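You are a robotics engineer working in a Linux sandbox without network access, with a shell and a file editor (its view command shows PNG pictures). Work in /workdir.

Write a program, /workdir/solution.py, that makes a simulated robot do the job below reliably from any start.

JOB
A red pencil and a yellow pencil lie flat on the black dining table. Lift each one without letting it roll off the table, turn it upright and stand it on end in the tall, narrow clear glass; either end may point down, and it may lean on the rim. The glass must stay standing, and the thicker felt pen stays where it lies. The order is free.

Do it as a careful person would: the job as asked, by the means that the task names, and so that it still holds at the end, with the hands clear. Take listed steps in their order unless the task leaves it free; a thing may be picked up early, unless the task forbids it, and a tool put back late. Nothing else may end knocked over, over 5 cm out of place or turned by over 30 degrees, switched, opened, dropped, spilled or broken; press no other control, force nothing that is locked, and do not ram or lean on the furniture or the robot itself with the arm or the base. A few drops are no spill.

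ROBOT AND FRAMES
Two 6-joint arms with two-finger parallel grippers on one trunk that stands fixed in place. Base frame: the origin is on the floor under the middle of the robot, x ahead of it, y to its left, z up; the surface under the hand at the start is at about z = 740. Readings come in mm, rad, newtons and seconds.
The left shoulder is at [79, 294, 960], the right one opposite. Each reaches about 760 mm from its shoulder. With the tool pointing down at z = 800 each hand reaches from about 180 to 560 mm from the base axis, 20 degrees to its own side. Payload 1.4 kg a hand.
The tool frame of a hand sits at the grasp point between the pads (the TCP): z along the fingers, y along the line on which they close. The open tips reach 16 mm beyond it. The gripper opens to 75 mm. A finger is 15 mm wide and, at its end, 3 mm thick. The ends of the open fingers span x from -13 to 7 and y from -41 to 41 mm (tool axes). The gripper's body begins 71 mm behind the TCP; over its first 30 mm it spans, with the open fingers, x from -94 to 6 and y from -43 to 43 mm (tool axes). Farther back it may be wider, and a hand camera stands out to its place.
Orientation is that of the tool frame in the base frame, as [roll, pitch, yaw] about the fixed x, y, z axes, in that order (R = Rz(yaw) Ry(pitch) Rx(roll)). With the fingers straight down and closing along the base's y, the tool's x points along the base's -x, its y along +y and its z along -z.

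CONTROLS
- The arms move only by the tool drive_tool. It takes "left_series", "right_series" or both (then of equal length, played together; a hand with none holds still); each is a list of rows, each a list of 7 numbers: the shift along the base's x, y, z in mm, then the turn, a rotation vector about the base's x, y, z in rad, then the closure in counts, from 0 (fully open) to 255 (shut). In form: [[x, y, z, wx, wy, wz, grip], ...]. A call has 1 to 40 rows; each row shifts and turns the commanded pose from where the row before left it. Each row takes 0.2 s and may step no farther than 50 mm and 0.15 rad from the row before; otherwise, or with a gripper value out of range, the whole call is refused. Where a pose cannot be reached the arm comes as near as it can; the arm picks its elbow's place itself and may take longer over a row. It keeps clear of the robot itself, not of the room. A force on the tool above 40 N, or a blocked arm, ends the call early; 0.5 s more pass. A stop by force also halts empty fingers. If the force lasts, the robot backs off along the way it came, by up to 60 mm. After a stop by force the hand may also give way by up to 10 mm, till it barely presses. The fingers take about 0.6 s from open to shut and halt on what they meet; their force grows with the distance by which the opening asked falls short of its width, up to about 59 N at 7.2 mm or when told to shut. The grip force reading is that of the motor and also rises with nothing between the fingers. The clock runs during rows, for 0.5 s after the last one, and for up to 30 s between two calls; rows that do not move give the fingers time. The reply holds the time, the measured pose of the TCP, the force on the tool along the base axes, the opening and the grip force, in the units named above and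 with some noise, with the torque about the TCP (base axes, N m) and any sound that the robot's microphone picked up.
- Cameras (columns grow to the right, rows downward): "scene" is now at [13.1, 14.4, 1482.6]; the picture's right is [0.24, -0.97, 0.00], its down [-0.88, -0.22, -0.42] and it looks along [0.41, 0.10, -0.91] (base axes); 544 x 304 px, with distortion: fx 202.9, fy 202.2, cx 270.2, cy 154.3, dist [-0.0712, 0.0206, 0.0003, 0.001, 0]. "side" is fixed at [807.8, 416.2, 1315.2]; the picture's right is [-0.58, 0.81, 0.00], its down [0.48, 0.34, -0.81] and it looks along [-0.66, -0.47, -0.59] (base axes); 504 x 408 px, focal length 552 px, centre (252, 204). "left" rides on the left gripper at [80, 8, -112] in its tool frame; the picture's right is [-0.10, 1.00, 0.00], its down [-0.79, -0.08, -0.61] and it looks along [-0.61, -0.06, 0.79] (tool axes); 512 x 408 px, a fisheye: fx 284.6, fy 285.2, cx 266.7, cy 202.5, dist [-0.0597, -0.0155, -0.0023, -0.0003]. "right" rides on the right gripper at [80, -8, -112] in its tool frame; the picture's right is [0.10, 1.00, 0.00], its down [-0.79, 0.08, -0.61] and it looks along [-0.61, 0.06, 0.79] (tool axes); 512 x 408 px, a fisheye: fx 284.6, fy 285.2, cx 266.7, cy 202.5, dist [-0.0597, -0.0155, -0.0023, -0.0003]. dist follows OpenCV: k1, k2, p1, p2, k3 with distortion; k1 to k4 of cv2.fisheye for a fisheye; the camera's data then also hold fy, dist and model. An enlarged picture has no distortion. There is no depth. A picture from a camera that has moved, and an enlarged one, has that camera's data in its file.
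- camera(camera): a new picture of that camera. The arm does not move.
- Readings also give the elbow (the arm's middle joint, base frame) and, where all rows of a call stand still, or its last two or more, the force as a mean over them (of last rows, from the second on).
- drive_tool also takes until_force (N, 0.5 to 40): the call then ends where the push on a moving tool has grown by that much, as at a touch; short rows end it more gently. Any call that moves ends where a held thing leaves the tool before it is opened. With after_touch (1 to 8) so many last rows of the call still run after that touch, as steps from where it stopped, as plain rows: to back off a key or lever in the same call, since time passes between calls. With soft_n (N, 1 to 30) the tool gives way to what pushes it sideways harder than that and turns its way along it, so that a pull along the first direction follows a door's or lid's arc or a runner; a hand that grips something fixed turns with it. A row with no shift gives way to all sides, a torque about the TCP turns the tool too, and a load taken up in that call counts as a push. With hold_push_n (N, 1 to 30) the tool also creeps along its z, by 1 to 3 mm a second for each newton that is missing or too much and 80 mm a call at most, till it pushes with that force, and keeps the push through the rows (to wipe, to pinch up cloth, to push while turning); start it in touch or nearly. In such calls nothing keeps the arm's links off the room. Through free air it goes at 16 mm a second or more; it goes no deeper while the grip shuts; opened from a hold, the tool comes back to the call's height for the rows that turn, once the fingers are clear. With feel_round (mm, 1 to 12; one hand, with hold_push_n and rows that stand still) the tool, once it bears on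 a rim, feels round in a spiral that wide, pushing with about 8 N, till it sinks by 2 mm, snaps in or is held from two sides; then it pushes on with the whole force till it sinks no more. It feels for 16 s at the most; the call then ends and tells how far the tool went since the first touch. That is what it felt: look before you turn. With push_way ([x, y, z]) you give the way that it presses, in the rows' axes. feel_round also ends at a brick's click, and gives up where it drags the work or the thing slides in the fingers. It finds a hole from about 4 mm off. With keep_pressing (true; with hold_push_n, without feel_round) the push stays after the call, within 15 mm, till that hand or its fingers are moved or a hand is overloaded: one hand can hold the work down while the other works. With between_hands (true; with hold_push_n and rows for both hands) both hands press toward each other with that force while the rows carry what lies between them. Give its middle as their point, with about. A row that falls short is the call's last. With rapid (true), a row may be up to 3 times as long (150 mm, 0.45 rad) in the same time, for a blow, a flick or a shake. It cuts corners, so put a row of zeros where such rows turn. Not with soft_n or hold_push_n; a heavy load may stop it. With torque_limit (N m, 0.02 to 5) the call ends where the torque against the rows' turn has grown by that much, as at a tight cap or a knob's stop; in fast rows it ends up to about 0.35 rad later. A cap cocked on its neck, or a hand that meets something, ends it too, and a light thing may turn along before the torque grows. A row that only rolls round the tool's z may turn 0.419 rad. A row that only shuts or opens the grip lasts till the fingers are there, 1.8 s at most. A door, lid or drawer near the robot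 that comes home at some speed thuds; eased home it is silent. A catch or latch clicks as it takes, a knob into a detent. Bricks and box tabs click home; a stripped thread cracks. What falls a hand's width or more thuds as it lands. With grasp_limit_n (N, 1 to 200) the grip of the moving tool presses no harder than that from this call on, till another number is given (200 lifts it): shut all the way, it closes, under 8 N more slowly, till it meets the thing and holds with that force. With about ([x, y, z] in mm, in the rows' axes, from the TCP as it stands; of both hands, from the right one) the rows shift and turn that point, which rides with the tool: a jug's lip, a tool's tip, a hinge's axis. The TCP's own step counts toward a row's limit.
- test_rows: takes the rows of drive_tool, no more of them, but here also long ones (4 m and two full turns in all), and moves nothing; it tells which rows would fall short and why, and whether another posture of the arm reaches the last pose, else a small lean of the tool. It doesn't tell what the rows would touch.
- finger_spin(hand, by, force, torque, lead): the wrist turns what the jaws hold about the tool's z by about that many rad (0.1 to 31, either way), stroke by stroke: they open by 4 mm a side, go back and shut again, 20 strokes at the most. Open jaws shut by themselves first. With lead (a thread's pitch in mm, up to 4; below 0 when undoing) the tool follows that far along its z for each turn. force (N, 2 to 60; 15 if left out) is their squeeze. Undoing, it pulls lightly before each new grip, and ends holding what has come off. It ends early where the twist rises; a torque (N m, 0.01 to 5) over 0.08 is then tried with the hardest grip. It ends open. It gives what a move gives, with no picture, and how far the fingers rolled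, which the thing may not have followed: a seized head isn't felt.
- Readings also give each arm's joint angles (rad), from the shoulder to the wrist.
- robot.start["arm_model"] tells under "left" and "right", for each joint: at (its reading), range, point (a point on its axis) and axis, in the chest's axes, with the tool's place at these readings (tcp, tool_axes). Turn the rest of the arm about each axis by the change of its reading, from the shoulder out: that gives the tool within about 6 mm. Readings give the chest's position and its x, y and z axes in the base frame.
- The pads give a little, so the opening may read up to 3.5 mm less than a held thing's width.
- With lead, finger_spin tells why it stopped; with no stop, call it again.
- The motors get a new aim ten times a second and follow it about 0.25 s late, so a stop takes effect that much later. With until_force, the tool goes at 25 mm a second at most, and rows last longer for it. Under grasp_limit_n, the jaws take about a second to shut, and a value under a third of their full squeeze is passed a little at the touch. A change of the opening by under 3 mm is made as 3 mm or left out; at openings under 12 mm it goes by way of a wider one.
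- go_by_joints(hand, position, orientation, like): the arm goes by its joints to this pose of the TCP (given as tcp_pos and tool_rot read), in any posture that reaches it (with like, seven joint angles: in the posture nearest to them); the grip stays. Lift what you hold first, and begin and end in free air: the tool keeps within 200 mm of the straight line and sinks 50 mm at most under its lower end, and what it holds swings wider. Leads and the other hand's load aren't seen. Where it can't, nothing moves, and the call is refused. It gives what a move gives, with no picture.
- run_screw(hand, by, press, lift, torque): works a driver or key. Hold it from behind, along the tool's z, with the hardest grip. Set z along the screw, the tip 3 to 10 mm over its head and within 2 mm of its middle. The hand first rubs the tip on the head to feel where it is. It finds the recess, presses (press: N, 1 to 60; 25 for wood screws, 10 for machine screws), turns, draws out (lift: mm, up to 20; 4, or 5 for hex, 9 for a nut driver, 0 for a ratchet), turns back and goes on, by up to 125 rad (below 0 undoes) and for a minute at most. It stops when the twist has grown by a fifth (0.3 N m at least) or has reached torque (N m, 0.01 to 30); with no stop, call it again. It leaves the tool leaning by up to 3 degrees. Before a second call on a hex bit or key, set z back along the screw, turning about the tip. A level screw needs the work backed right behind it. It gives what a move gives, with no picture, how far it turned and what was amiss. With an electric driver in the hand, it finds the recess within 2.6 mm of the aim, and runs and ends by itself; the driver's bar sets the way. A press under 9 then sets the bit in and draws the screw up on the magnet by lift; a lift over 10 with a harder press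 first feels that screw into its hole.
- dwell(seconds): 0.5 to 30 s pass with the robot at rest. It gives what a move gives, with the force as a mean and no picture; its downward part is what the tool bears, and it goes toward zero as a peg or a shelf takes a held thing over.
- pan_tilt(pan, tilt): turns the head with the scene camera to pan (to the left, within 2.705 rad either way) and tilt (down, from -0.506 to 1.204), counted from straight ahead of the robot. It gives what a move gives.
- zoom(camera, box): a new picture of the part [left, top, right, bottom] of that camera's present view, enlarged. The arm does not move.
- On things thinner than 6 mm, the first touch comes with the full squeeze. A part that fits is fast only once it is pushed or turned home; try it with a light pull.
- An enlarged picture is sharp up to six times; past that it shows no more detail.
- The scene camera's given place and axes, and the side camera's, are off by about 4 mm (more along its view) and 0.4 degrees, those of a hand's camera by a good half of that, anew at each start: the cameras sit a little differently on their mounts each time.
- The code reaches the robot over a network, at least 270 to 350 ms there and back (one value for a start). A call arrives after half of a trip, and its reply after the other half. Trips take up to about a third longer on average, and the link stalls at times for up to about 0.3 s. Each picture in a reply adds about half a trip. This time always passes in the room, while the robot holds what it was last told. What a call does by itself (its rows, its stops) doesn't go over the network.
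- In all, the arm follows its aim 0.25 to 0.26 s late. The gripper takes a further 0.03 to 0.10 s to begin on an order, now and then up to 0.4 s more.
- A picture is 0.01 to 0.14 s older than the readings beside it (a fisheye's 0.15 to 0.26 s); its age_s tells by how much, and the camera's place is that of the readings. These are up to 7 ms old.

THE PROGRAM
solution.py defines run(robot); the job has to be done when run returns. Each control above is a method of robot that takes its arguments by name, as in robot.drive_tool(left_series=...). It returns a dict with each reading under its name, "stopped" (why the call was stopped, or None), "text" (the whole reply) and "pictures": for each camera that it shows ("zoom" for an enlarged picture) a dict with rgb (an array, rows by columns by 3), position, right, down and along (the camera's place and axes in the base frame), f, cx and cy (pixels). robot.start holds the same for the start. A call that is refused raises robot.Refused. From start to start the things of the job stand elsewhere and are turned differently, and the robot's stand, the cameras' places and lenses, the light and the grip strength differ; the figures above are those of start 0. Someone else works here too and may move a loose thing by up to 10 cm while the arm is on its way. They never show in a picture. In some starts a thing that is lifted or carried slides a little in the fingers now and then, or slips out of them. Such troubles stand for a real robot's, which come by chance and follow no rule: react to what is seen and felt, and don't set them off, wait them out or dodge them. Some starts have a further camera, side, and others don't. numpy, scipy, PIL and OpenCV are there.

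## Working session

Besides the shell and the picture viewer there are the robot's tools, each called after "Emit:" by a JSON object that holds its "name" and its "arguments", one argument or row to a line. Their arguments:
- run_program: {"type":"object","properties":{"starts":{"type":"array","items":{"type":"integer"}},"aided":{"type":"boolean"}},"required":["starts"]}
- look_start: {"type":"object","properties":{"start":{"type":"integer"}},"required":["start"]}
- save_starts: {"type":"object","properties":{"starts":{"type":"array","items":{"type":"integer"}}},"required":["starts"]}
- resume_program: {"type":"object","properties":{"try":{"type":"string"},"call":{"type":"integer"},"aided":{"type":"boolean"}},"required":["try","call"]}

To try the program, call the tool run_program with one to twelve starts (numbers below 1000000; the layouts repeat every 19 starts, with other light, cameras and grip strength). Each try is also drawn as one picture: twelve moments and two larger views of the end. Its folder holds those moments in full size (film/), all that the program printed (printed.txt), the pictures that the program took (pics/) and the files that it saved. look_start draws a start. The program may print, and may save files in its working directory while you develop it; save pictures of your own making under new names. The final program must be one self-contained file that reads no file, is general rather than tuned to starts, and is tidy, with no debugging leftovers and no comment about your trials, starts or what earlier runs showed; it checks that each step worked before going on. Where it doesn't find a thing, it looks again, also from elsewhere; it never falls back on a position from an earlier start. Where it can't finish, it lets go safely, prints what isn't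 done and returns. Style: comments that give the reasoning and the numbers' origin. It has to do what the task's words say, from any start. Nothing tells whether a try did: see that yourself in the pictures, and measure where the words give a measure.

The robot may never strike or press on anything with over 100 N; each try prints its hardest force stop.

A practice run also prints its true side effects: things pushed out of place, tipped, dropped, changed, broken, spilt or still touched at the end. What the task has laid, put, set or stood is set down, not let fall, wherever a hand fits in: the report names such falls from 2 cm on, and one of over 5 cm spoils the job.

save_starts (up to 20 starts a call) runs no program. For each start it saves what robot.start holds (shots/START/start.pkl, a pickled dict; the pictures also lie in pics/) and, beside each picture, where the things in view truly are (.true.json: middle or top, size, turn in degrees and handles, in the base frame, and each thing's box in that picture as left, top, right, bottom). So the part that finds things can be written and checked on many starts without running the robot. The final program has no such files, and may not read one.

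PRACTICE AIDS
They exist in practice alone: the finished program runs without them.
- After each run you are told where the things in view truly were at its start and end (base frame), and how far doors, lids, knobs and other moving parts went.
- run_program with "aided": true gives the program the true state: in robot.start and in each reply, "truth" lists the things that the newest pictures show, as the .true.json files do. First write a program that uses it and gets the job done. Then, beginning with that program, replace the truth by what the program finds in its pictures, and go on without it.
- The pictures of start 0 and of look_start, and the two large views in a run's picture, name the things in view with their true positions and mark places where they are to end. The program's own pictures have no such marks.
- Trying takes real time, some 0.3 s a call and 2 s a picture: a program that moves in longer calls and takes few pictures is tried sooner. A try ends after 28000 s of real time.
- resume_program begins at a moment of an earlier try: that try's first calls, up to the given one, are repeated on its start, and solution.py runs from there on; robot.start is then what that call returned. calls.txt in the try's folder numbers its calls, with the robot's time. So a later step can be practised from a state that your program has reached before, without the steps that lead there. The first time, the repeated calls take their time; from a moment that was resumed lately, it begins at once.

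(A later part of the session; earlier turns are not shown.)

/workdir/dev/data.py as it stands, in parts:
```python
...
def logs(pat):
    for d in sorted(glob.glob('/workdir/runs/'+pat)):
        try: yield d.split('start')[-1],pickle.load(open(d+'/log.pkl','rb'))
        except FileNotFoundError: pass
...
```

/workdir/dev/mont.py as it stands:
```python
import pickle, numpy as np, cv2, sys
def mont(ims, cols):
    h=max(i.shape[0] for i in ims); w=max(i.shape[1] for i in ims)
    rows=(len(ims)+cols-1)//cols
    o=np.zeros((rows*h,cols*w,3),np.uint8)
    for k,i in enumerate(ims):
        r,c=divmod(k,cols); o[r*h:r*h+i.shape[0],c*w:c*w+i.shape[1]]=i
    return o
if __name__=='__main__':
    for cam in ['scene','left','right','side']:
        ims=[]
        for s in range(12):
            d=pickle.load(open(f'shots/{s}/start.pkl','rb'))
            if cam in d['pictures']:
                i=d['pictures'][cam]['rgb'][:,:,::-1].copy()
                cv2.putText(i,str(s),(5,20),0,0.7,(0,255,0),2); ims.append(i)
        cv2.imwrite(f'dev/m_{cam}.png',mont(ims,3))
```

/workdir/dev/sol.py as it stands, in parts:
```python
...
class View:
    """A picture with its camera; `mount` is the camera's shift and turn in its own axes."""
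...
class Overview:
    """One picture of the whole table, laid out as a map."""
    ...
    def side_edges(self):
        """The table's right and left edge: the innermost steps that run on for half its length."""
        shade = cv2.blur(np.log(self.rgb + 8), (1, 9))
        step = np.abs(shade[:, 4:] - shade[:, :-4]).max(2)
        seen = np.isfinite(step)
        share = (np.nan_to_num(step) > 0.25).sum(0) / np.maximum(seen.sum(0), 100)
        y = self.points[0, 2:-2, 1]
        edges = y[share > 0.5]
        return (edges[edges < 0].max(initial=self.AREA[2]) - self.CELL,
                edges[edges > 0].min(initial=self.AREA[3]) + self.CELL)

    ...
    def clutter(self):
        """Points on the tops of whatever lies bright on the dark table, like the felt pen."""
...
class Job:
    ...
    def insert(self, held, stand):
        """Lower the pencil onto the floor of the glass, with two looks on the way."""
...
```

```bash
cd /workdir; sed -n 800,1150p dev/sol.py
```

```text
        for hand in HANDS:
            self.park(hand)
        self.calibrate()
        for round_ in range(ROUNDS + 1):
            overview, lying = self.take_stock()
            grasp = self.choose_grasp(overview, lying) if round_ < ROUNDS else None
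            if grasp is None:
                break
            try:
                self.pick(grasp)
                self.stand(Held(grasp))
            except Setback as setback:
                print(f"{grasp.colour} pencil: {setback}")
                self.failures[grasp.colour, grasp.hand, grasp.end] += isinstance(setback, Awkward)
                self.lay_back(grasp)
            self.park(grasp.hand)

    # ------------------------------------------------------------------------------- looking

    def overviews(self):
        x0, x1, y0, y1 = Overview.AREA
        area = np.array(list(product((x0 + 50, x1), (y0 + 100, y1 - 100), [TABLE])))
        for head in self.OVERVIEWS:
            yield Overview(self.rig.look(head, area))

    def find_glass(self):
        """Search the table for the glass; returns the overview that showed it."""
        for overview in self.overviews():
            for guess in overview.glass_guesses():
                view = self.rig.look(self.rig.head, column(guess, 55, TABLE, RIM_Z))
                place, score = fit_glass(view, guess, 28)
                # The glass scores 0.6 to 0.9, less with pencils in it; the bare table under 0.3.
                if score > 0.42:
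                    self.glass = place
                    sides = [facing_glass(place, hand, self.SWINGS[0]) for hand in HANDS]
                    self.heads = self.rig.widest_pair(np.vstack(
                        [column(place, 36, TABLE, HOVER_Z + 100)]
                        + [column(place - BESIDE * side, 15, BESIDE_Z - 20, BESIDE_Z + 110)
                           for side in sides]))
                    return overview
        raise Setback("no standing glass is to be seen")

    def follow_glass(self, views, reach=14):
        """Bring the glass's place up to date; False if it is no longer about there."""
        (a, score_a), (b, score_b) = (fit_glass(view, self.glass, reach) for view in views)
        if min(score_a, score_b) < 0.3 or np.linalg.norm(a - b) > 3:
            return False
        self.glass = (a + b) / 2
        return True

    def look_at_glass(self):
        return self.rig.look_twice(self.heads, column(self.glass, 50, TABLE, FLOOR_Z + LENGTH))

    def calibrate(self):
        """Find the head camera's mount error; both views must then agree on the glass's place."""
        for radius in (170, 120, 220):
            self.rig.mount = np.zeros(6)
            views = [self.find_glass().view]
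            views += self.rig.look_twice(self.heads, column(self.glass, radius, TABLE, TABLE))
            self.rig.mount = fit_mount(views, self.glass)
            if self.follow_glass(self.look_at_glass(), reach=25):
                return
        raise Setback("the views of the glass do not agree")

    def in_glass(self, views, colour):
        """The pencil's rod from the floor up, if it runs from the glass's floor through its mouth."""
        rod = trace_upright(views, Rod(self.glass + FLOOR_Z * UP, UP), colour, 30)
        if rod is None:
            return None
        foot, mouth = rod.at_height(FLOOR_Z), rod.at_height(RIM_Z)
        off = [np.hypot(*(point - self.glass)[:2]) for point in (foot, mouth)]
        return Rod(foot, rod.way) if off[0] < FLOOR_R + 4 and off[1] < RIM_R + 4 else None

    def on_table(self, overview, colour):
        """The lying pencil's rod from its blunt end, checked in an enlarged picture."""
        for guess in overview.pencil_guesses(colour):
            if guess.distance(self.glass + LYING_Z * UP) < FOOT_R - 3:
                continue    # nothing lies there: that is a pencil in the glass, seen from above
            ends = guess.at(np.array([-10, LENGTH + 10]))
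            view = self.rig.look(self.rig.head,
                                 np.vstack([column(end, 25, TABLE, TABLE) for end in ends]))
            rod, length = trace_lying(view, guess, colour, 30)
            if abs(length - LENGTH) < 10:
                return blunt_end_first(view, rod, length)
        return None

    def take_stock(self):
        """See where each pencil is; returns an overview and the rods of those on the table."""
        views = self.look_at_glass()
        if not self.follow_glass(views):
            self.find_glass()
            views = self.look_at_glass()
            self.follow_glass(views)
        found = {colour: self.in_glass(views, colour) for colour in COLOURS}
        self.standing = {colour: rod for colour, rod in found.items() if rod is not None}
        lying, first = {}, None
        for overview in self.overviews():
            first = first or overview
            for colour in COLOURS:
                if colour not in lying and colour not in self.standing:
                    rod = self.on_table(overview, colour)
                    if rod is not None:
                        lying[colour] = rod
            if len(lying) + len(self.standing) == len(COLOURS):
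                break
        return first, lying

    def other(self, colour):
        return next((rod for name, rod in self.standing.items() if name != colour), None)

    # ------------------------------------------------------------------------------ planning

    def choose_grasp(self, overview, lying):
        """The best grasp whose whole way the arm reaches, for the first pencil that has one."""
        clutter = overview.clutter()
        for colour, rod in lying.items():
            options = []
            for hand, end, swing in product(HANDS, STUB, self.SWINGS):
                stand = choose_stand(self.glass, hand, [swing], STUB[end], self.other(colour))
                for lift in (40, 110, 190):
                    grasp = Grasp(colour, hand, end, rod if end == "blunt" else rod.reversed(),
                                  STUB[end], swing, lift)
                    cost = grasp_cost(grasp, self.glass, bool(self.standing), overview, clutter)
                    if cost is not None:
                        cost += 3 * (swing - self.SWINGS[0]) - stand.score / 2
                        options.append((cost + 4 * self.failures[colour, hand, end], grasp, stand))
            for _, grasp, stand in sorted(options, key=lambda option: option[0]):
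                pose, carry = grasp.pinch_pose(), grasp.carry_poses(self.glass)
                foot = self.glass + stand.foot
                low = Held(grasp).pose_for(foot - 10 * UP, stand.axes)
                way = [raised(pose, TRAVEL_Z - pose[0][2]), pose, *carry,
                       raised(low, CROSS_Z + 15 - FLOOR_Z), low]
                if self.rig.reaches(grasp.hand, way):
                    return grasp
            print(f"{colour} pencil: no hand gets at it with room to spare")
        return None

    # ------------------------------------------------------------------------------- picking

    def park(self, hand):
        """Straight up, then aside with the fingers down, out of the head's view of the table."""
        tcp, axes = self.rig.aim[hand]
        aside = np.array([300.0, 300.0 * HANDS[hand], TRAVEL_Z]), np.diag([-1.0, 1.0, -1.0])
        for pose in (raised((tcp, axes), max(TRAVEL_Z - tcp[2], 0)), aside):
            try:
                self.rig.drive(hand, [pose], wait=0)
            except Setback as setback:
                print(f"{hand} hand: {setback}")

    def sight_lying(self, grasp, z=LYING_Z):
        """Bring the grasp's rod up to date from the hand's camera, which shares the hand's error."""
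        view = self.rig.hand_view(grasp.hand)
        guess = Rod(np.r_[grasp.rod.start[:2], z], grasp.rod.way)
        rod, length = trace_lying(view, guess, grasp.colour, 30, z)
        # The readings' error makes it seem up to 15 and 7 degrees off; beyond that it has moved.
        if (length < 50 or np.linalg.norm(rod.start - guess.start) > 24
                or angle_between(rod.way, guess.way) > 0.2):
            raise Setback("it is no longer where it was")
        start = rod.at(overshoot(view, rod.start, rod.way, grasp.end))
        grasp.rod = Rod(np.r_[start[:2], LYING_Z], rod.way)

    def touch_table(self, hand, pose):
        """From 12 above a pose, step down until the readings fall 3.5 behind: about 4 N."""
        rig = self.rig
        rig.steer(hand, raised(pose, 12))
        free_lag = rig.pose(hand)[0][2] - rig.aim[hand][0][2]
        for _ in range(14):
            rig.drive(hand, [raised(rig.aim[hand], -3)])
            lag = rig.pose(hand)[0][2] - rig.aim[hand][0][2]
            # Friction alone takes up to 5 before a hand that has risen starts down again.
            if lag > max(free_lag, 4) + 3.5:
                return
        raise Awkward("the fingers do not find the table")

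    def pick(self, grasp):
        rig, hand = self.rig, grasp.hand
        pose = grasp.pinch_pose()
        rig.drive(hand, [raised(pose, TRAVEL_Z - pose[0][2]), raised(pose, 70)], grip=OPEN)
        self.sight_lying(grasp)
        for _ in range(4):
            rig.steer(hand, raised(grasp.pinch_pose(), 28))
            self.sight_lying(grasp)
            self.touch_table(hand, grasp.pinch_pose())
            # With the fingertips on the table, the pinch is at the pencil's height.
            tcp, axes = rig.pose(hand)
            pinch = tcp + axes @ PINCH
            if pinch[2] > LYING_Z + 16:
                raise Awkward("the hand is held up above the table")
            self.sight_lying(grasp, pinch[2])
            off = pinch - grasp.rod.at(grasp.stub)
            # The open fingers leave 8 on each side of the pencil.
            if abs(off @ grasp.rod.way) < 2.5 and abs(np.cross(off, grasp.rod.way)[2]) < 5:
                break
            rig.drive(hand, [raised(rig.aim[hand], 60)])
        else:
            raise Awkward("the fingers do not come down beside it")
        rig.drive(hand, [], grip=SHUT, wait=5, grasp_limit_n=SQUEEZE)
        if not rig.holds(hand):
            raise Awkward("the fingers have missed it")
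        grasp.stub += off @ grasp.rod.way
        carry = grasp.carry_poses(self.glass)
        rig.drive(hand, carry[:1], stride=12)
        self.check_grip(hand)
        rig.drive(hand, carry[1:], stride=20)

    def check_grip(self, hand):
        if not self.rig.holds(hand):
            raise Setback("it has slipped out of the fingers")

    def lay_back(self, grasp):
        """Let go safely: a pencil that is still held is laid down where it was taken."""
        rig, hand = self.rig, grasp.hand
        try:
            if rig.holds(hand):
                carry = grasp.carry_poses(self.glass)
                if rig.aim[hand][1][:, 0] @ -UP > 0.8:
                    # It is upright, and may be in the glass: out upward, then the way it came.
                    top = CROSS_Z + LENGTH
                    rig.drive(hand, [raised(pose, top - pose[0][2])
                                     for pose in (rig.aim[hand], carry[-1])], stride=15)
                    rig.drive(hand, carry[::-1], stride=20)
                rig.drive(hand, [raised(grasp.pinch_pose(), 28)], stride=12)
                self.touch_table(hand, grasp.pinch_pose())
        except Setback as setback:
            print(f"{hand} hand: {setback}")
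        rig.drive(hand, [], grip=OPEN, wait=2)

    # ------------------------------------------------------------------------------ standing

    def sight_held(self, held, reach):
        """Look at the held pencil and the glass; returns the two views and the pencil's rod."""
        hand, colour = held.grasp.hand, held.grasp.colour
        guess = held.rod(self.rig.pose(hand))
        span = [column(guess.at(s), reach / 2, guess.at(s)[2] - reach / 2, guess.at(s)[2])
                for s in (20, LENGTH)]
        views = self.rig.look_twice(
            self.heads, np.vstack([column(self.glass, 40, TABLE, RIM_Z + 25), *span]))
        self.check_grip(hand)
        rod = trace_upright(views, guess, colour, reach)
        if rod is not None:
            end = lower_end(views, rod, colour, held.lower)
            if end is not None:
                rod = Rod(rod.at(end - LENGTH), rod.way)
        return views, rod

    def hover(self, held):
        """Bring the pencil over its place in the glass, as two views confirm; returns the stance."""
        rig, hand, colour = self.rig, held.grasp.hand, held.grasp.colour
        swings = held.grasp.swing + np.radians([0, -12, 15, 30])
        stand = None
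        for _ in range(6):
            views, rod = self.sight_held(held, 50)
            if rod is not None:
                held.seen_at(rod, rig.pose(hand))
            # The readings explain up to 7 degrees; with more, the fingers' own slant is unknown.
            if angle_between(held.local.way, ALONG) > np.radians(13):
                raise Setback("it has turned in the fingers")
            pose = rig.pose(hand)
            tip = held.tip(pose)
            up = raised(pose, max(CROSS_Z - tip[2], 0))
            if not self.follow_glass(views):
                # Someone has moved the glass: back out of the view, and search for it.
                back = up[0] - 100 * unit(up[1][:, 2] * [1, 1, 0]), up[1]
                rig.drive(hand, [up, back])
                self.find_glass()
                rig.drive(hand, [held.pose_for(self.glass + CROSS_Z * UP - 60 * facing_glass(
                    self.glass, hand, swings[0]), tool_axes(-UP, facing_glass(self.glass, hand, swings[0])))])
                stand = None
                continue
            if rod is None:
                # Something may hide it, or lie behind it in its own colour: show it higher up.
                rig.drive(hand, [raised(pose, 25)])
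                stand = None
                continue
            for name in self.standing:
                self.standing[name] = self.in_glass(views, name) or self.standing[name]
            before = stand
            stand = choose_stand(self.glass, hand, swings, held.grasp.stub, self.other(colour))
            above = self.glass + stand.foot * [1, 1, 0]
            target = held.pose_for(above + HOVER_Z * UP, stand.axes)
            # The mouth leaves at least 12 round the pencil, and the way down corrects the rest.
            if (before is not None and np.linalg.norm((tip - above)[:2]) < 7
                    and np.linalg.norm(step_between(pose, target)[3:]) < 0.15):
                return stand
            rig.drive(hand, [up, raised(target, CROSS_Z - HOVER_Z), target], stride=20)
        raise Awkward("it cannot be lined up with the glass")

    def lower(self, held, stand, z):
        """Lower the pencil's end to a height in short steps; False if something holds it up."""
        rig, hand = self.rig, held.grasp.hand
        top = held.tip(rig.pose(hand))[2]
        for level in np.linspace(top, z, 2 + int((top - z) / 22))[1:]:
            foot = self.glass + np.r_[stand.foot[:2], level]
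            rig.steer(hand, held.pose_for(foot, stand.axes), stride=8)
            self.check_grip(hand)
            if held.tip(rig.pose(hand))[2] > level + 6:
                return False
        return True

    def insert(self, held, stand):
        """Lower the pencil onto the floor of the glass, with two looks on the way."""
        rig, hand = self.rig, held.grasp.hand
        for z in (RIM_Z - 25, stand.foot[2] + 28):
            if not self.lower(held, stand, z):
                return False
            views, rod = self.sight_held(held, 20)
            self.follow_glass(views, reach=6)
            if rod is None:
                continue    # the other pencil may hide it; the last measure holds within 3
            guess = held.rod(rig.pose(hand))
            slide = (rod.at(LENGTH) - guess.at(LENGTH)) @ guess.way
            offs = [rod.at(s) - guess.at(s + slide) for s in (0, LENGTH)]
            if np.linalg.norm(offs[1]) > 10 or slide < -10:
                return False
            # Inside the glass one look is not trusted with more than 3 sideways.
            start, tip = (guess.at(s + slide) + limited(off, 3) for s, off in zip((0, LENGTH), offs))
            held.seen_at(Rod(tip, unit(start - tip)).reversed(), rig.pose(hand))
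        self.lower(held, stand, stand.foot[2] + 10)
        self.lower(held, stand, stand.foot[2])
        return held.tip(rig.pose(hand))[2] < stand.foot[2] + 8

    def stand(self, held):
        rig, hand = self.rig, held.grasp.hand
        for _ in range(3):
            if self.insert(held, self.hover(held)):
                break
            pose = rig.pose(hand)
            rig.drive(hand, [raised(rig.aim[hand], HOVER_Z + 10 - held.tip(pose)[2])], stride=12)
        else:
            raise Awkward("it does not go down into the glass")
        # The pencil sinks against the rim, and the fingers leave it along their own length.
        rig.drive(hand, [], grip=LOOSE, wait=4)
        tcp, axes = rig.aim[hand]
        rig.drive(hand, [(tcp - 55 * axes[:, 2] + 15 * UP, axes)], stride=8)


def run(robot):
    job = Job(robot)
    try:
        job.do()
    except Setback as setback:
        print(f"Cannot go on: {setback}.")
    missing = [colour for colour in COLOURS if colour not in job.standing]
    for colour in missing:
        print(f"Not done: the {colour} pencil is not seen standing in the glass.")
    if not missing:
        print("Both pencils stand in the glass.")
```

```bash
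cd /workdir; cat dev/t15.py; cat dev/data.py; cat dev/show.py; cat dev/kin.py; ls dev runs
```

```text
import sys,time; sys.path.insert(0,'dev')
from data import *; from sol import *
np.set_printoptions(precision=1,suppress=True,linewidth=200)
for s,log in list(logs('005*'))+list(logs('006*')):
    G=tglass(log[1][4])*[1,1,0]; t=time.time(); o=Overview(View(log[1][2])); gs=list(o.glass_guesses()); t1=time.time()-t
    P=sorted([np.array(t['centre']) for t in tpens(log[1][4])],key=lambda c:c[1])
    r=[[g.at(80)[:2]-p[:2] for g in o.pencil_guesses(c)] for c,p in zip(COLOURS,P)]
    v=View(log[2][2]); pl,sc=fit_glass(v,gs[0],28)
    bad=max(fit_glass(View(log[k][2]),p*[1,1,0]+[-60,0,0],28)[1] for k,p in zip((3,4),P)) if int(s)>112 else 0
    cl=o.clutter()
    print(s,'edges',o.left-P[1][1],o.right-P[0][1],'glass',(gs[0]-G)[:2],(pl-G)[:2],'%.2f %.2f'%(sc,bad),r,len(cl),'%.1f %.1f'%(t1,time.time()-t))
import pickle,glob,numpy as np
def logs(pat):
    for d in sorted(glob.glob('/workdir/runs/'+pat)):
        try: yield d.split('start')[-1],pickle.load(open(d+'/log.pkl','rb'))
        except FileNotFoundError: pass
def tglass(tr): 
    g=[t for t in tr if t['name']=='tall glass' and 'centre' in t]
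    return np.array(g[0]['centre']) if g else None
def tpens(tr): return [t for t in tr if t['name']=='coloured pencil']
import sys,pickle,cv2,numpy as np
sys.path.insert(0,'dev')
from mont import mont
log=pickle.load(open(sys.argv[1]+'/log.pkl','rb'))
idx=eval(sys.argv[2]) if len(sys.argv)>2 else range(len(log))
cols=int(sys.argv[3]) if len(sys.argv)>3 else 3
ims=[]
for i in idx:
    if i>=len(log): break
    e=log[i]; im=e[2]['rgb'][:,:,::-1].copy(); cv2.putText(im,f'{i} {e[0]} {e[1]}',(5,15),0,0.5,(0,255,0),1); ims.append(im)
cv2.imwrite('dev/t.png',mont(ims,cols))
print(len(log))
import numpy as np, pickle
from scipy.spatial.transform import Rotation as Rot
class Arm:
    def __init__(s, start, hand):
        m=start['arm_model'][hand]
        C=np.array(start['chest axes']).T; c=np.array(start['chest position'])
        s.at=np.array(m['at']); s.rng=np.array(m['range'])
        s.pt=np.array(m['point'])@C.T+c; s.ax=np.array(m['axis'])@C.T
        s.p0=C@np.array(m['tcp'])+c; s.R0=C@np.array(m['tool_axes']).T
        s.live=[i for i in range(7) if s.rng[i,1]>s.rng[i,0]]
    def fk(s,q):
        R=np.eye(3);t=np.zeros(3);P=[];A=[]
        for i in s.live:
            a=s.ax[i]/np.linalg.norm(s.ax[i]);p=s.pt[i]
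            P.append(R@p+t);A.append(R@a)
            K=np.array([[0,-a[2],a[1]],[a[2],0,-a[0]],[-a[1],a[0],0]]);d=q[i]-s.at[i]
            Ri=np.eye(3)+np.sin(d)*K+(1-np.cos(d))*K@K
            t=t+R@(p-Ri@p);R=R@Ri
        return R@s.p0+t,R@s.R0,np.array(P),np.array(A)
    def ik(s,p,R,q0,it=60):
        q=np.array(q0,float)
        for _ in range(it):
            pc,Rc,P,A=s.fk(q)
            e=np.r_[(p-pc)/200,Rot.from_matrix(R@Rc.T).as_rotvec()]
            if np.linalg.norm(e)<1e-4: break
            J=np.vstack([np.cross(A,pc-P).T/200,A.T])
            dq=np.linalg.solve(J.T@J+1e-3*np.eye(6),J.T@e)
            dq*=min(1,0.4/np.abs(dq).max())
            q[s.live]+=dq
            q=np.clip(q,s.rng[:,0],s.rng[:,1])
        return q,np.linalg.norm(e)
    def margin(s,q):
        return np.minimum(q-s.rng[:,0],s.rng[:,1]-q)[s.live]
def tool_R(d,h,alpha,side=1):
    # d: pencil direction (grip->far end); h: unit perpendicular to d, toward which the tool points
    z=np.cos(alpha)*d+np.sin(alpha)*h
    x=side*(np.sin(alpha)*d-np.cos(alpha)*h)
    return np.c_[x,np.cross(z,x),z]
dev:
aid1.py
aid2.py
aid3.py
aid4.py
data.py
kin.py
lib0.py
m_left.png
m_right.png
m_scene.png
m_side.png
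mont.py
mounts.pkl
show.py
sol.py
t.png
t1.py
t10.py
t11.py
t12.py
t13.py
t14.py
t15.py
t2.py
t3.py
t4.py
t5.py
t6.py
t7.py
t8.py
t9.py
vis.py

runs:
002_start0
003_start0
004_start0
005_start101
005_start102
005_start103
005_start104
005_start105
005_start106
005_start107
005_start108
005_start109
005_start110
005_start111
005_start112
006_start113
006_start114
006_start115
006_start116
006_start117
006_start118
006_start119
006_start120
006_start121
006_start122
006_start123
006_start124
007_start103
007_start113
007_start117
007_start120
007_start123
007_start124
008_start103
008_start113
008_start114
008_start116
008_start117
008_start120
008_start123
008_start124
```

```bash
cd /workdir; python - <<'E'
import re
p='dev/sol.py'; s=open(p).read()
s=s.replace("shade = cv2.blur(np.log(self.rgb + 8), (1, 9))","shade = cv2.GaussianBlur(np.log(self.rgb + 8), (1, 9), 3)")
open(p,'w').write(s)
E
python dev/t15.py 2>&1 | cut -c1-200; cat dev/lib0.py | head -120
```

```text
101 edges 161.0 -171.0 glass [26.  0.] [ 7.1 -3.7] 0.71 0.00 [[array([ 2.8, -4. ])], [array([2.7, 1. ])]] 3162 0.2 0.3
102 edges 153.0 -167.0 glass [-7. -8.] [-2.7 -6.7] 0.78 0.00 [[array([-5.5, -6. ])], [array([ -4.8, -14. ])]] 1451 0.1 0.2
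103 edges 157.0 -163.0 glass [14. -1.] [ 1.5 -1.5] 0.81 0.00 [[array([0., 1.])], [array([-1., -1.])]] 3084 0.1 0.2
104 edges 155.0 -161.0 glass [ 4. -3.] [-5.1 -1.9] 0.81 0.00 [[array([-7.1,  0.9])], [array([-7.6, -3. ])]] 1480 0.1 0.2
105 edges 153.0 -165.0 glass [-6. -7.] [ 1.5 -6.1] 0.74 0.00 [[array([ 0.8, -3. ])], [array([ 0.1, -7. ])]] 1262 0.1 0.2
106 edges 161.0 -163.0 glass [ 0. -2.] [-4.1 -1.1] 0.85 0.00 [[array([-4.2, -0. ])], [array([-7.3, -0. ])]] 1476 0.1 0.2
107 edges 167.0 -155.0 glass [-1.  8.] [-8.5  4.3] 0.76 0.00 [[array([-11.4,   5. ])], [array([-10.3,   7. ])]] 1591 0.1 0.2
108 edges 161.0 -165.0 glass [12.  1.] [ 3.7 -0.3] 0.66 0.00 [[array([ 2.5, -3. ])], [array([-0.7, -0. ])]] 1515 0.1 0.2
109 edges 161.0 -157.0 glass [-6.  3.] [-0.3  0.9] 0.78 0.00 [[array([-1.3,  4. ])], [array([-2.6,  2. ])]] 1521 0.1 0.2
110 edges 157.0 -155.0 glass [2. 1.] [-1.9  0.7] 0.62 0.00 [[array([1.4, 3. ])], [array([-1.6, -0. ])]] 1387 0.1 0.2
111 edges 163.0 -167.0 glass [ 8. -3.] [-0.9 -2.3] 0.78 0.00 [[array([-6. , -2.8])], [array([-4.5,  2. ])]] 1391 0.1 0.3
112 edges 157.0 -157.0 glass [-6.  1.] [ 0.1 -0.1] 0.62 0.00 [[array([0., 3.])], [array([ 1.6, -1. ])]] 1277 0.1 0.2
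113 edges 157.0 -159.0 glass [-8.  1.] [-5.3 -1.3] 0.62 0.14 [[array([-7.5, -1. ])], [array([-5.8, -2. ])]] 1432 0.1 0.4
114 edges 153.0 -165.0 glass [-13.  -9.] [-5.1 -5.7] 0.73 0.15 [[array([-6.7, -2. ])], [array([-6.3, -5. ])]] 970 0.1 0.4
115 edges 161.0 -167.0 glass [-15.  -1.] [-3.3 -2.1] 0.65 0.12 [[array([-5.6, -5. ])], [array([-6.4, -2. ])]] 1501 0.1 0.4
116 edges 159.0 -165.0 glass [10. -1.] [-0.3 -1.7] 0.83 0.11 [[array([-0.9, -2. ])], [array([-3.8, -2. ])]] 1664 0.1 0.4
117 edges 169.0 -157.0 glass [9. 3.] [1.5 4.5] 0.81 0.11 [[array([-5.,  5.])], [array([-1.8,  5. ])]] 1368 0.1 0.4
118 edges 157.0 -161.0 glass [13. -8.] [-6.3 -2.9] 0.89 0.13 [[array([-7.6,  0. ])], [array([-9.5, -3. ])]] 1296 0.1 0.4
119 edges 157.0 -163.0 glass [24. -5.] [ 7.5 -3.3] 0.79 0.11 [[array([ 7.5, -2. ])], [array([ 5., -4.])]] 3112 0.1 0.4
120 edges 167.0 -159.0 glass [-2.  4.] [-1.7  2.5] 0.74 0.16 [[array([-4.7,  6. ])], [array([-3.,  7.])]] 982 0.2 0.4
121 edges 163.0 -157.0 glass [-3.  4.] [-1.1  1.1] 0.79 0.15 [[array([-4.3,  3. ])], [array([-2.6,  3. ])]] 1309 0.1 0.4
122 edges 155.0 -165.0 glass [14. -5.] [-2.7 -5.1] 0.80 0.16 [[array([-5., -4.])], [array([-4.8, -4. ])]] 3025 0.1 0.4
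123 edges 159.0 -171.0 glass [12. -7.] [ 5.9 -5.9] 0.75 0.10 [[array([ 1.2, -8. ])], [array([ 1.8, -4. ])]] 1396 0.1 0.3
124 edges 171.0 -153.0 glass [6. 5.] [-1.5  9.1] 0.80 0.10 [[array([-4.2, 11. ])], [array([-5.3, 12. ])]] 1442 0.1 0.4
import numpy as np, cv2, pickle, time
from scipy.spatial.transform import Rotation as Rot
np.set_printoptions(precision=2,suppress=True,linewidth=200)
def proj(p, X):
    d=np.asarray(X,float)-p['position']
    x,y,z=d@p['right'],d@p['down'],d@p['along']
    if p.get('model')=='fisheye':
        r=np.hypot(x,y); t=np.arctan2(r,z); k=p['dist']
        s=t*(1+k[0]*t**2+k[1]*t**4+k[2]*t**6+k[3]*t**8)/np.maximum(r,1e-9); x,y=x*s,y*s
    else:
        x=x/z;y=y/z
        if p.get('model')=='radial':
            k=p['dist']; r2=x*x+y*y; s=1+k[0]*r2+k[1]*r2*r2
            x,y=x*s,y*s
    return np.stack([p['cx']+p['f']*x,p['cy']+p.get('fy',p['f'])*y],-1)
def tool_R(d,h,alpha,side=1):
    d=np.array(d,float);h=np.array(h,float)
    z=np.cos(alpha)*d+np.sin(alpha)*h
    x=side*(np.sin(alpha)*d-np.cos(alpha)*h)
    return np.c_[x,np.cross(z,x),z]
class B:
    def __init__(s,robot):
        s.r=robot; s.last=robot.start
        s.cmd={h:s.pose(h) for h in('left','right')}; s.grip={'left':0,'right':0}; s.log=[]
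        s.full={c:p for c,p in robot.start['pictures'].items()}
    def pose(s,h):
        return np.array(s.last[h+'_tcp_pos']),Rot.from_euler('xyz',s.last[h+'_tool_rot']).as_matrix()
    def move(s,h,p,R=None,grip=None,step=30,still=1,**kw):
        p0,R0=s.cmd[h]; R=R0 if R is None else R; p=np.array(p,float)
        if grip is not None: s.grip[h]=grip
        w=Rot.from_matrix(R@R0.T).as_rotvec()
        n=int(max(1,np.ceil(np.linalg.norm(p-p0)/step),np.ceil(np.linalg.norm(w)/0.12)))
        rows=[[*map(float,(p-p0)/n),*map(float,w/n),s.grip[h]]]*n+[[0]*6+[s.grip[h]]]*still
        s.last=s.r.drive_tool(**{h+'_series':rows},**kw); s.cmd[h]=(p,R)
        pm,Rm=s.pose(h)
        print('move',h,p,'err',pm-p,np.degrees(Rot.from_matrix(Rm@R.T).as_rotvec()),s.last['stopped'],'F',s.last[h+'_wrist_force'],'w',s.last[h+'_gripper_width'],s.last[h+'_finger_force'],'t',s.last['t'])
        return s.last
    def cam(s,c,tag=''):
        r=s.r.camera(camera=c); p=r['pictures'][c]; s.full[c]=p; s.log.append((tag,c,p,{k:v for k,v in s.last.items() if k!='pictures'},r.get('truth'))); return p
    def zoom(s,c,X,z,tag=''):
        p=s.full[c]; u,v=proj(p,X); H,W=p['rgb'].shape[:2]; w,h=W/z,H/z
        u=np.clip(u,w/2,W-w/2);v=np.clip(v,h/2,H-h/2)
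        r=s.r.zoom(camera=c,box=[int(u-w/2),int(v-h/2),int(u+w/2),int(v+h/2)]); p=r['pictures']['zoom']
        s.log.append((tag,c+'z',p,{k:v for k,v in s.last.items() if k!='pictures'},r.get('truth'))); return p
    def save(s): pickle.dump(s.log,open('log.pkl','wb'))
```

```bash
cd /workdir; cat > dev/t16.py <<'E'
import sys,time; sys.path.insert(0,'dev')
from data import *; from sol import *
from mont import mont
ims=[]
for s,log in list(logs('005*'))[:4]+list(logs('006*'))[:2]:
    o=Overview(View(log[1][2])); im=np.nan_to_num(o.rgb).astype(np.uint8)[:,:,::-1].copy()
    cl=o.clutter(); ij=((cl[:,:2]-[150,-520])/2).round().astype(int)
    im2=im.copy(); im2[ij[:,0],ij[:,1]]=(255,0,255)
    ims+= [im[::-1,::-1],im2[::-1,::-1]]
cv2.imwrite('dev/t.png',mont(ims[:8]+ims[8:],4))
E
python dev/t16.py
```

```text
(no output)
```

View /workdir/dev/t.png

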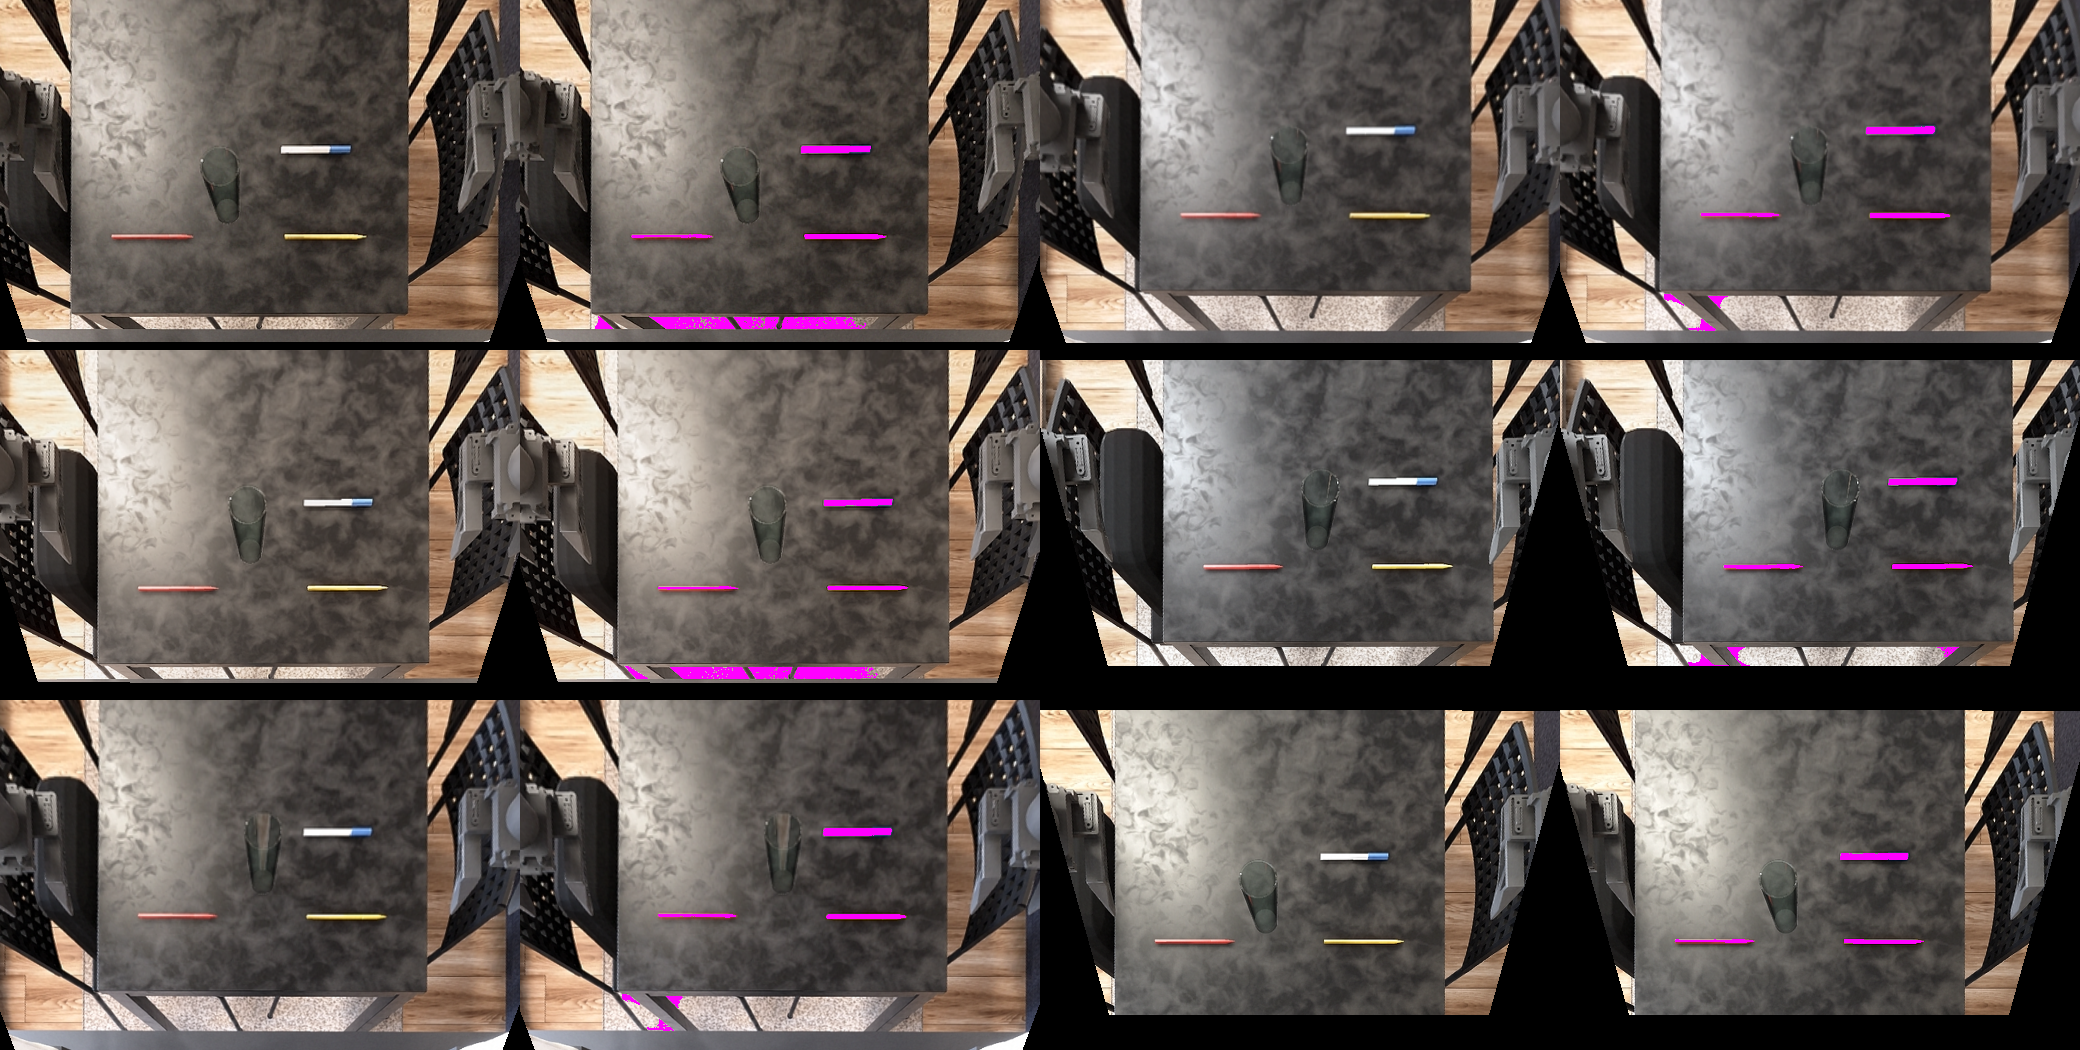

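```bash
cd /workdir; cat dev/t12.py; cat dev/aid3.py; python - <<'E'
import pickle
log=pickle.load(open('runs/006_start113/log.pkl','rb'))
for i,e in enumerate(log): print(i,e[0],e[1],e[2]['rgb'].shape)
print(log[12][4])
E
```

```text
import sys,time; sys.path.insert(0,'dev')
from data import *; from vis import *
np.set_printoptions(precision=1,suppress=True,linewidth=200)
M=pickle.load(open('dev/mounts.pkl','rb'))
al=np.radians(75); dt=np.array([np.sin(al),0,np.cos(al)])
for s,log in logs('006*'):
    G=tglass(log[1][4]); dg=np.r_[np.mean([fit_glass(View(log[i][2],M[s][0]),G)[0] for i in (2,6,9)],0)-G[:2],0]
    for i,e in enumerate(log):
        if e[0]=='lift': h=e[1]
        if e[0] in('beside','above','half','low') and e[1]=='scenez' and log[i-1][0]==e[0]:
            col,g=('yellow',25) if h=='right' else('red',15)
            p=np.array(e[3][h+'_tcp_pos']); R=Rotation.from_euler('xyz',e[3][h+'_tool_rot']).as_matrix()
            d=R@dt; a=p+R@[0,0,14]-g*d
            V=[View(log[k][2],M[s][0]) for k in(i-1,i)]; t0=time.time()
            T=[trace(v,a,d,col,45) for v in V]
            if None in T: print(s,e[0],col,'none',[t is None for t in T]); continue
            a2,d2=meet([(t['normal'],v.place) for t,v in zip(T,V)],a,d)
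            X=np.array([extent(v,a2,d2,col,0) for v in V])
            tr=min(tpens(e[4]),key=lambda t:np.linalg.norm(np.array(t['centre'])-a-80*d))
            c=np.array(tr['centre'])+dg; sc=(c-a2)@d2; err=a2+sc*d2-c
            print(s,e[0].ljust(6),col.ljust(6),'err',err[:2],'ends',(X-sc-[-80,80]).ravel(),'tilt %.1f'%np.degrees(np.arccos(-d2[2])),90-tr['tilt'],[(int(t['n']),round(float(t['width']),1)) for t in T],'pred',(a+80*d-c),'%.1f'%np.degrees(np.arccos(d@d2)))
def pens(tr): return [t for t in tr if t['name']=='coloured pencil']
LIM=200
def run(robot):
    b=B(robot)
    import builtins; out=open('full.txt','w'); pr=builtins.print
    globals()['print']=lambda *a: pr(*a,file=out)
    b.move('right',[300,-300,1000]); b.move('left',[300,300,1000])
    b.last=robot.pan_tilt(pan=0.0,tilt=1.0); b.cam('scene','survey'); tr=b.log[-1][4]
    PP=sorted([np.array(t['centre']) for t in pens(tr)],key=lambda c:c[1])
    al=np.radians(75); DN=np.array([0,0,-1.]); UP=-DN
    for k,(h,c,sg,g) in enumerate((('right',PP[0],1,25),('left',PP[1],-1,15))):
        Gt=np.array([0,0,14.]); d=np.array([0,sg,0.])
        for att in range(3):
            R=tool_R(d,DN,al)
            gp=c-d*(80-g); gp[2]=743.5
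            tcp=gp-R@Gt
            b.move(h,tcp+UP*180,R,grip=170)
            b.move(h,tcp+UP*60)
            b.move(h,tcp+UP*20); b.cam(h,'hover20')
            t=min(pens(b.log[-1][4]),key=lambda t:np.linalg.norm(np.array(t['centre'])-c))
            if np.linalg.norm(np.array(t['centre'])-c)<5: break
            print('MOVED',c,t); c=np.array(t['centre']); y=np.radians(t['yaw']); d=np.array([np.cos(y),np.sin(y),0]); d*=np.sign(d[1]*sg)
            b.move(h,tcp+UP*180)
        e=b.pose(h)[0]-b.cmd[h][0]; e[2]=0; tcp=tcp-e
        for z in (6,0,-4,-8,-12):
            b.move(h,tcp+UP*z,still=2)
        b.move(h,b.cmd[h][0],grip=255,grasp_limit_n=LIM,still=5); w0=b.last[h+'_gripper_width'],b.last[h+'_finger_force']
        b.move(h,tcp+UP*30,step=10); w1=b.last[h+'_gripper_width']
        if w1>3: b.move(h,tcp+UP*200)
        pr(h,w0,w1,b.last[h+'_gripper_width'],b.pose(h)[0][2])
        if b.last[h+'_gripper_width']<3: b.cmd[h]=b.pose(h)
        else:
            b.move(h,tcp); b.move(h,tcp,grip=170,still=3)
        b.move(h,tcp+UP*200)
        b.move(h,[300,-sg*300,1000],tool_R([-1,0,0],DN,np.pi/2))
    out.close()
0 survey scene (304, 544, 3)
1 survey scenez (307, 544, 3)
2 glass scenez (307, 544, 3)
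3 pencil scenez (307, 544, 3)
4 pencil scenez (307, 544, 3)
5 cal scene (304, 544, 3)
6 glass scenez (307, 544, 3)
7 table scenez (307, 544, 3)
8 cal scene (304, 544, 3)
9 glass scenez (307, 544, 3)
10 table scenez (307, 544, 3)
11 hover60 right (408, 512, 3)
12 hover20 right (408, 512, 3)
13 down right (408, 512, 3)
14 shut right (408, 512, 3)
15 lift right (408, 512, 3)
16 beside scenez (307, 544, 3)
17 beside scenez (307, 544, 3)
18 above scenez (307, 544, 3)
19 above scenez (307, 544, 3)
20 half scenez (307, 544, 3)
21 half scenez (307, 544, 3)
22 low scenez (307, 544, 3)
23 low scenez (307, 544, 3)
24 low right (408, 512, 3)
25 after scenez (307, 544, 3)
26 after scenez (307, 544, 3)
27 hover60 left (408, 512, 3)
28 hover20 left (408, 512, 3)
29 down left (408, 512, 3)
30 shut left (408, 512, 3)
31 lift left (408, 512, 3)
32 beside scenez (307, 544, 3)
33 beside scenez (307, 544, 3)
34 above scenez (307, 544, 3)
35 above scenez (307, 544, 3)
36 half scenez (307, 544, 3)
37 half scenez (307, 544, 3)
38 low scenez (307, 544, 3)
39 low scenez (307, 544, 3)
40 low left (408, 512, 3)
41 after scenez (307, 544, 3)
42 after scenez (307, 544, 3)
[{'name': 'coloured pencil', 'centre': [420.0, 165.0, 744.0], 'size': [160.0, 8.0, 7.0], 'yaw': -90.0, 'tilt': 0, 'foot_top_z': [740.0, 747.0]}, {'name': 'tall glass', 'top': [490.0, -5.0, 749.0], 'size': [32.0, 32.0], 'yaw': -90.0}, {'name': 'coloured pencil', 'centre': [420.0, -175.0, 744.0], 'size': [160.0, 8.0, 7.0], 'yaw': -90.0, 'tilt': 0, 'foot_top_z': [740.0, 747.0]}, {'name': 'felt pen', 'centre': [590.0, -155.0, 746.0], 'size': [135.0, 12.0, 11.0], 'yaw': -90.0, 'tilt': 0, 'foot_top_z': [740.0, 751.0]}, {'name': 'tall glass', 'centre': [490.0, -5.0, 810.0], 'size': [64.0, 62.0, 140.0], 'yaw': -90.0, 'tilt': 0, 'foot_top_z':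 [740.0, 881.0]}, {'name': 'dining chair', 'centre': [610.0, -270.0, 402.0], 'size': [424.0, 484.0, 797.0], 'yaw': 180.0, 'tilt': 0, 'foot_top_z': [4.0, 801.0]}]
```

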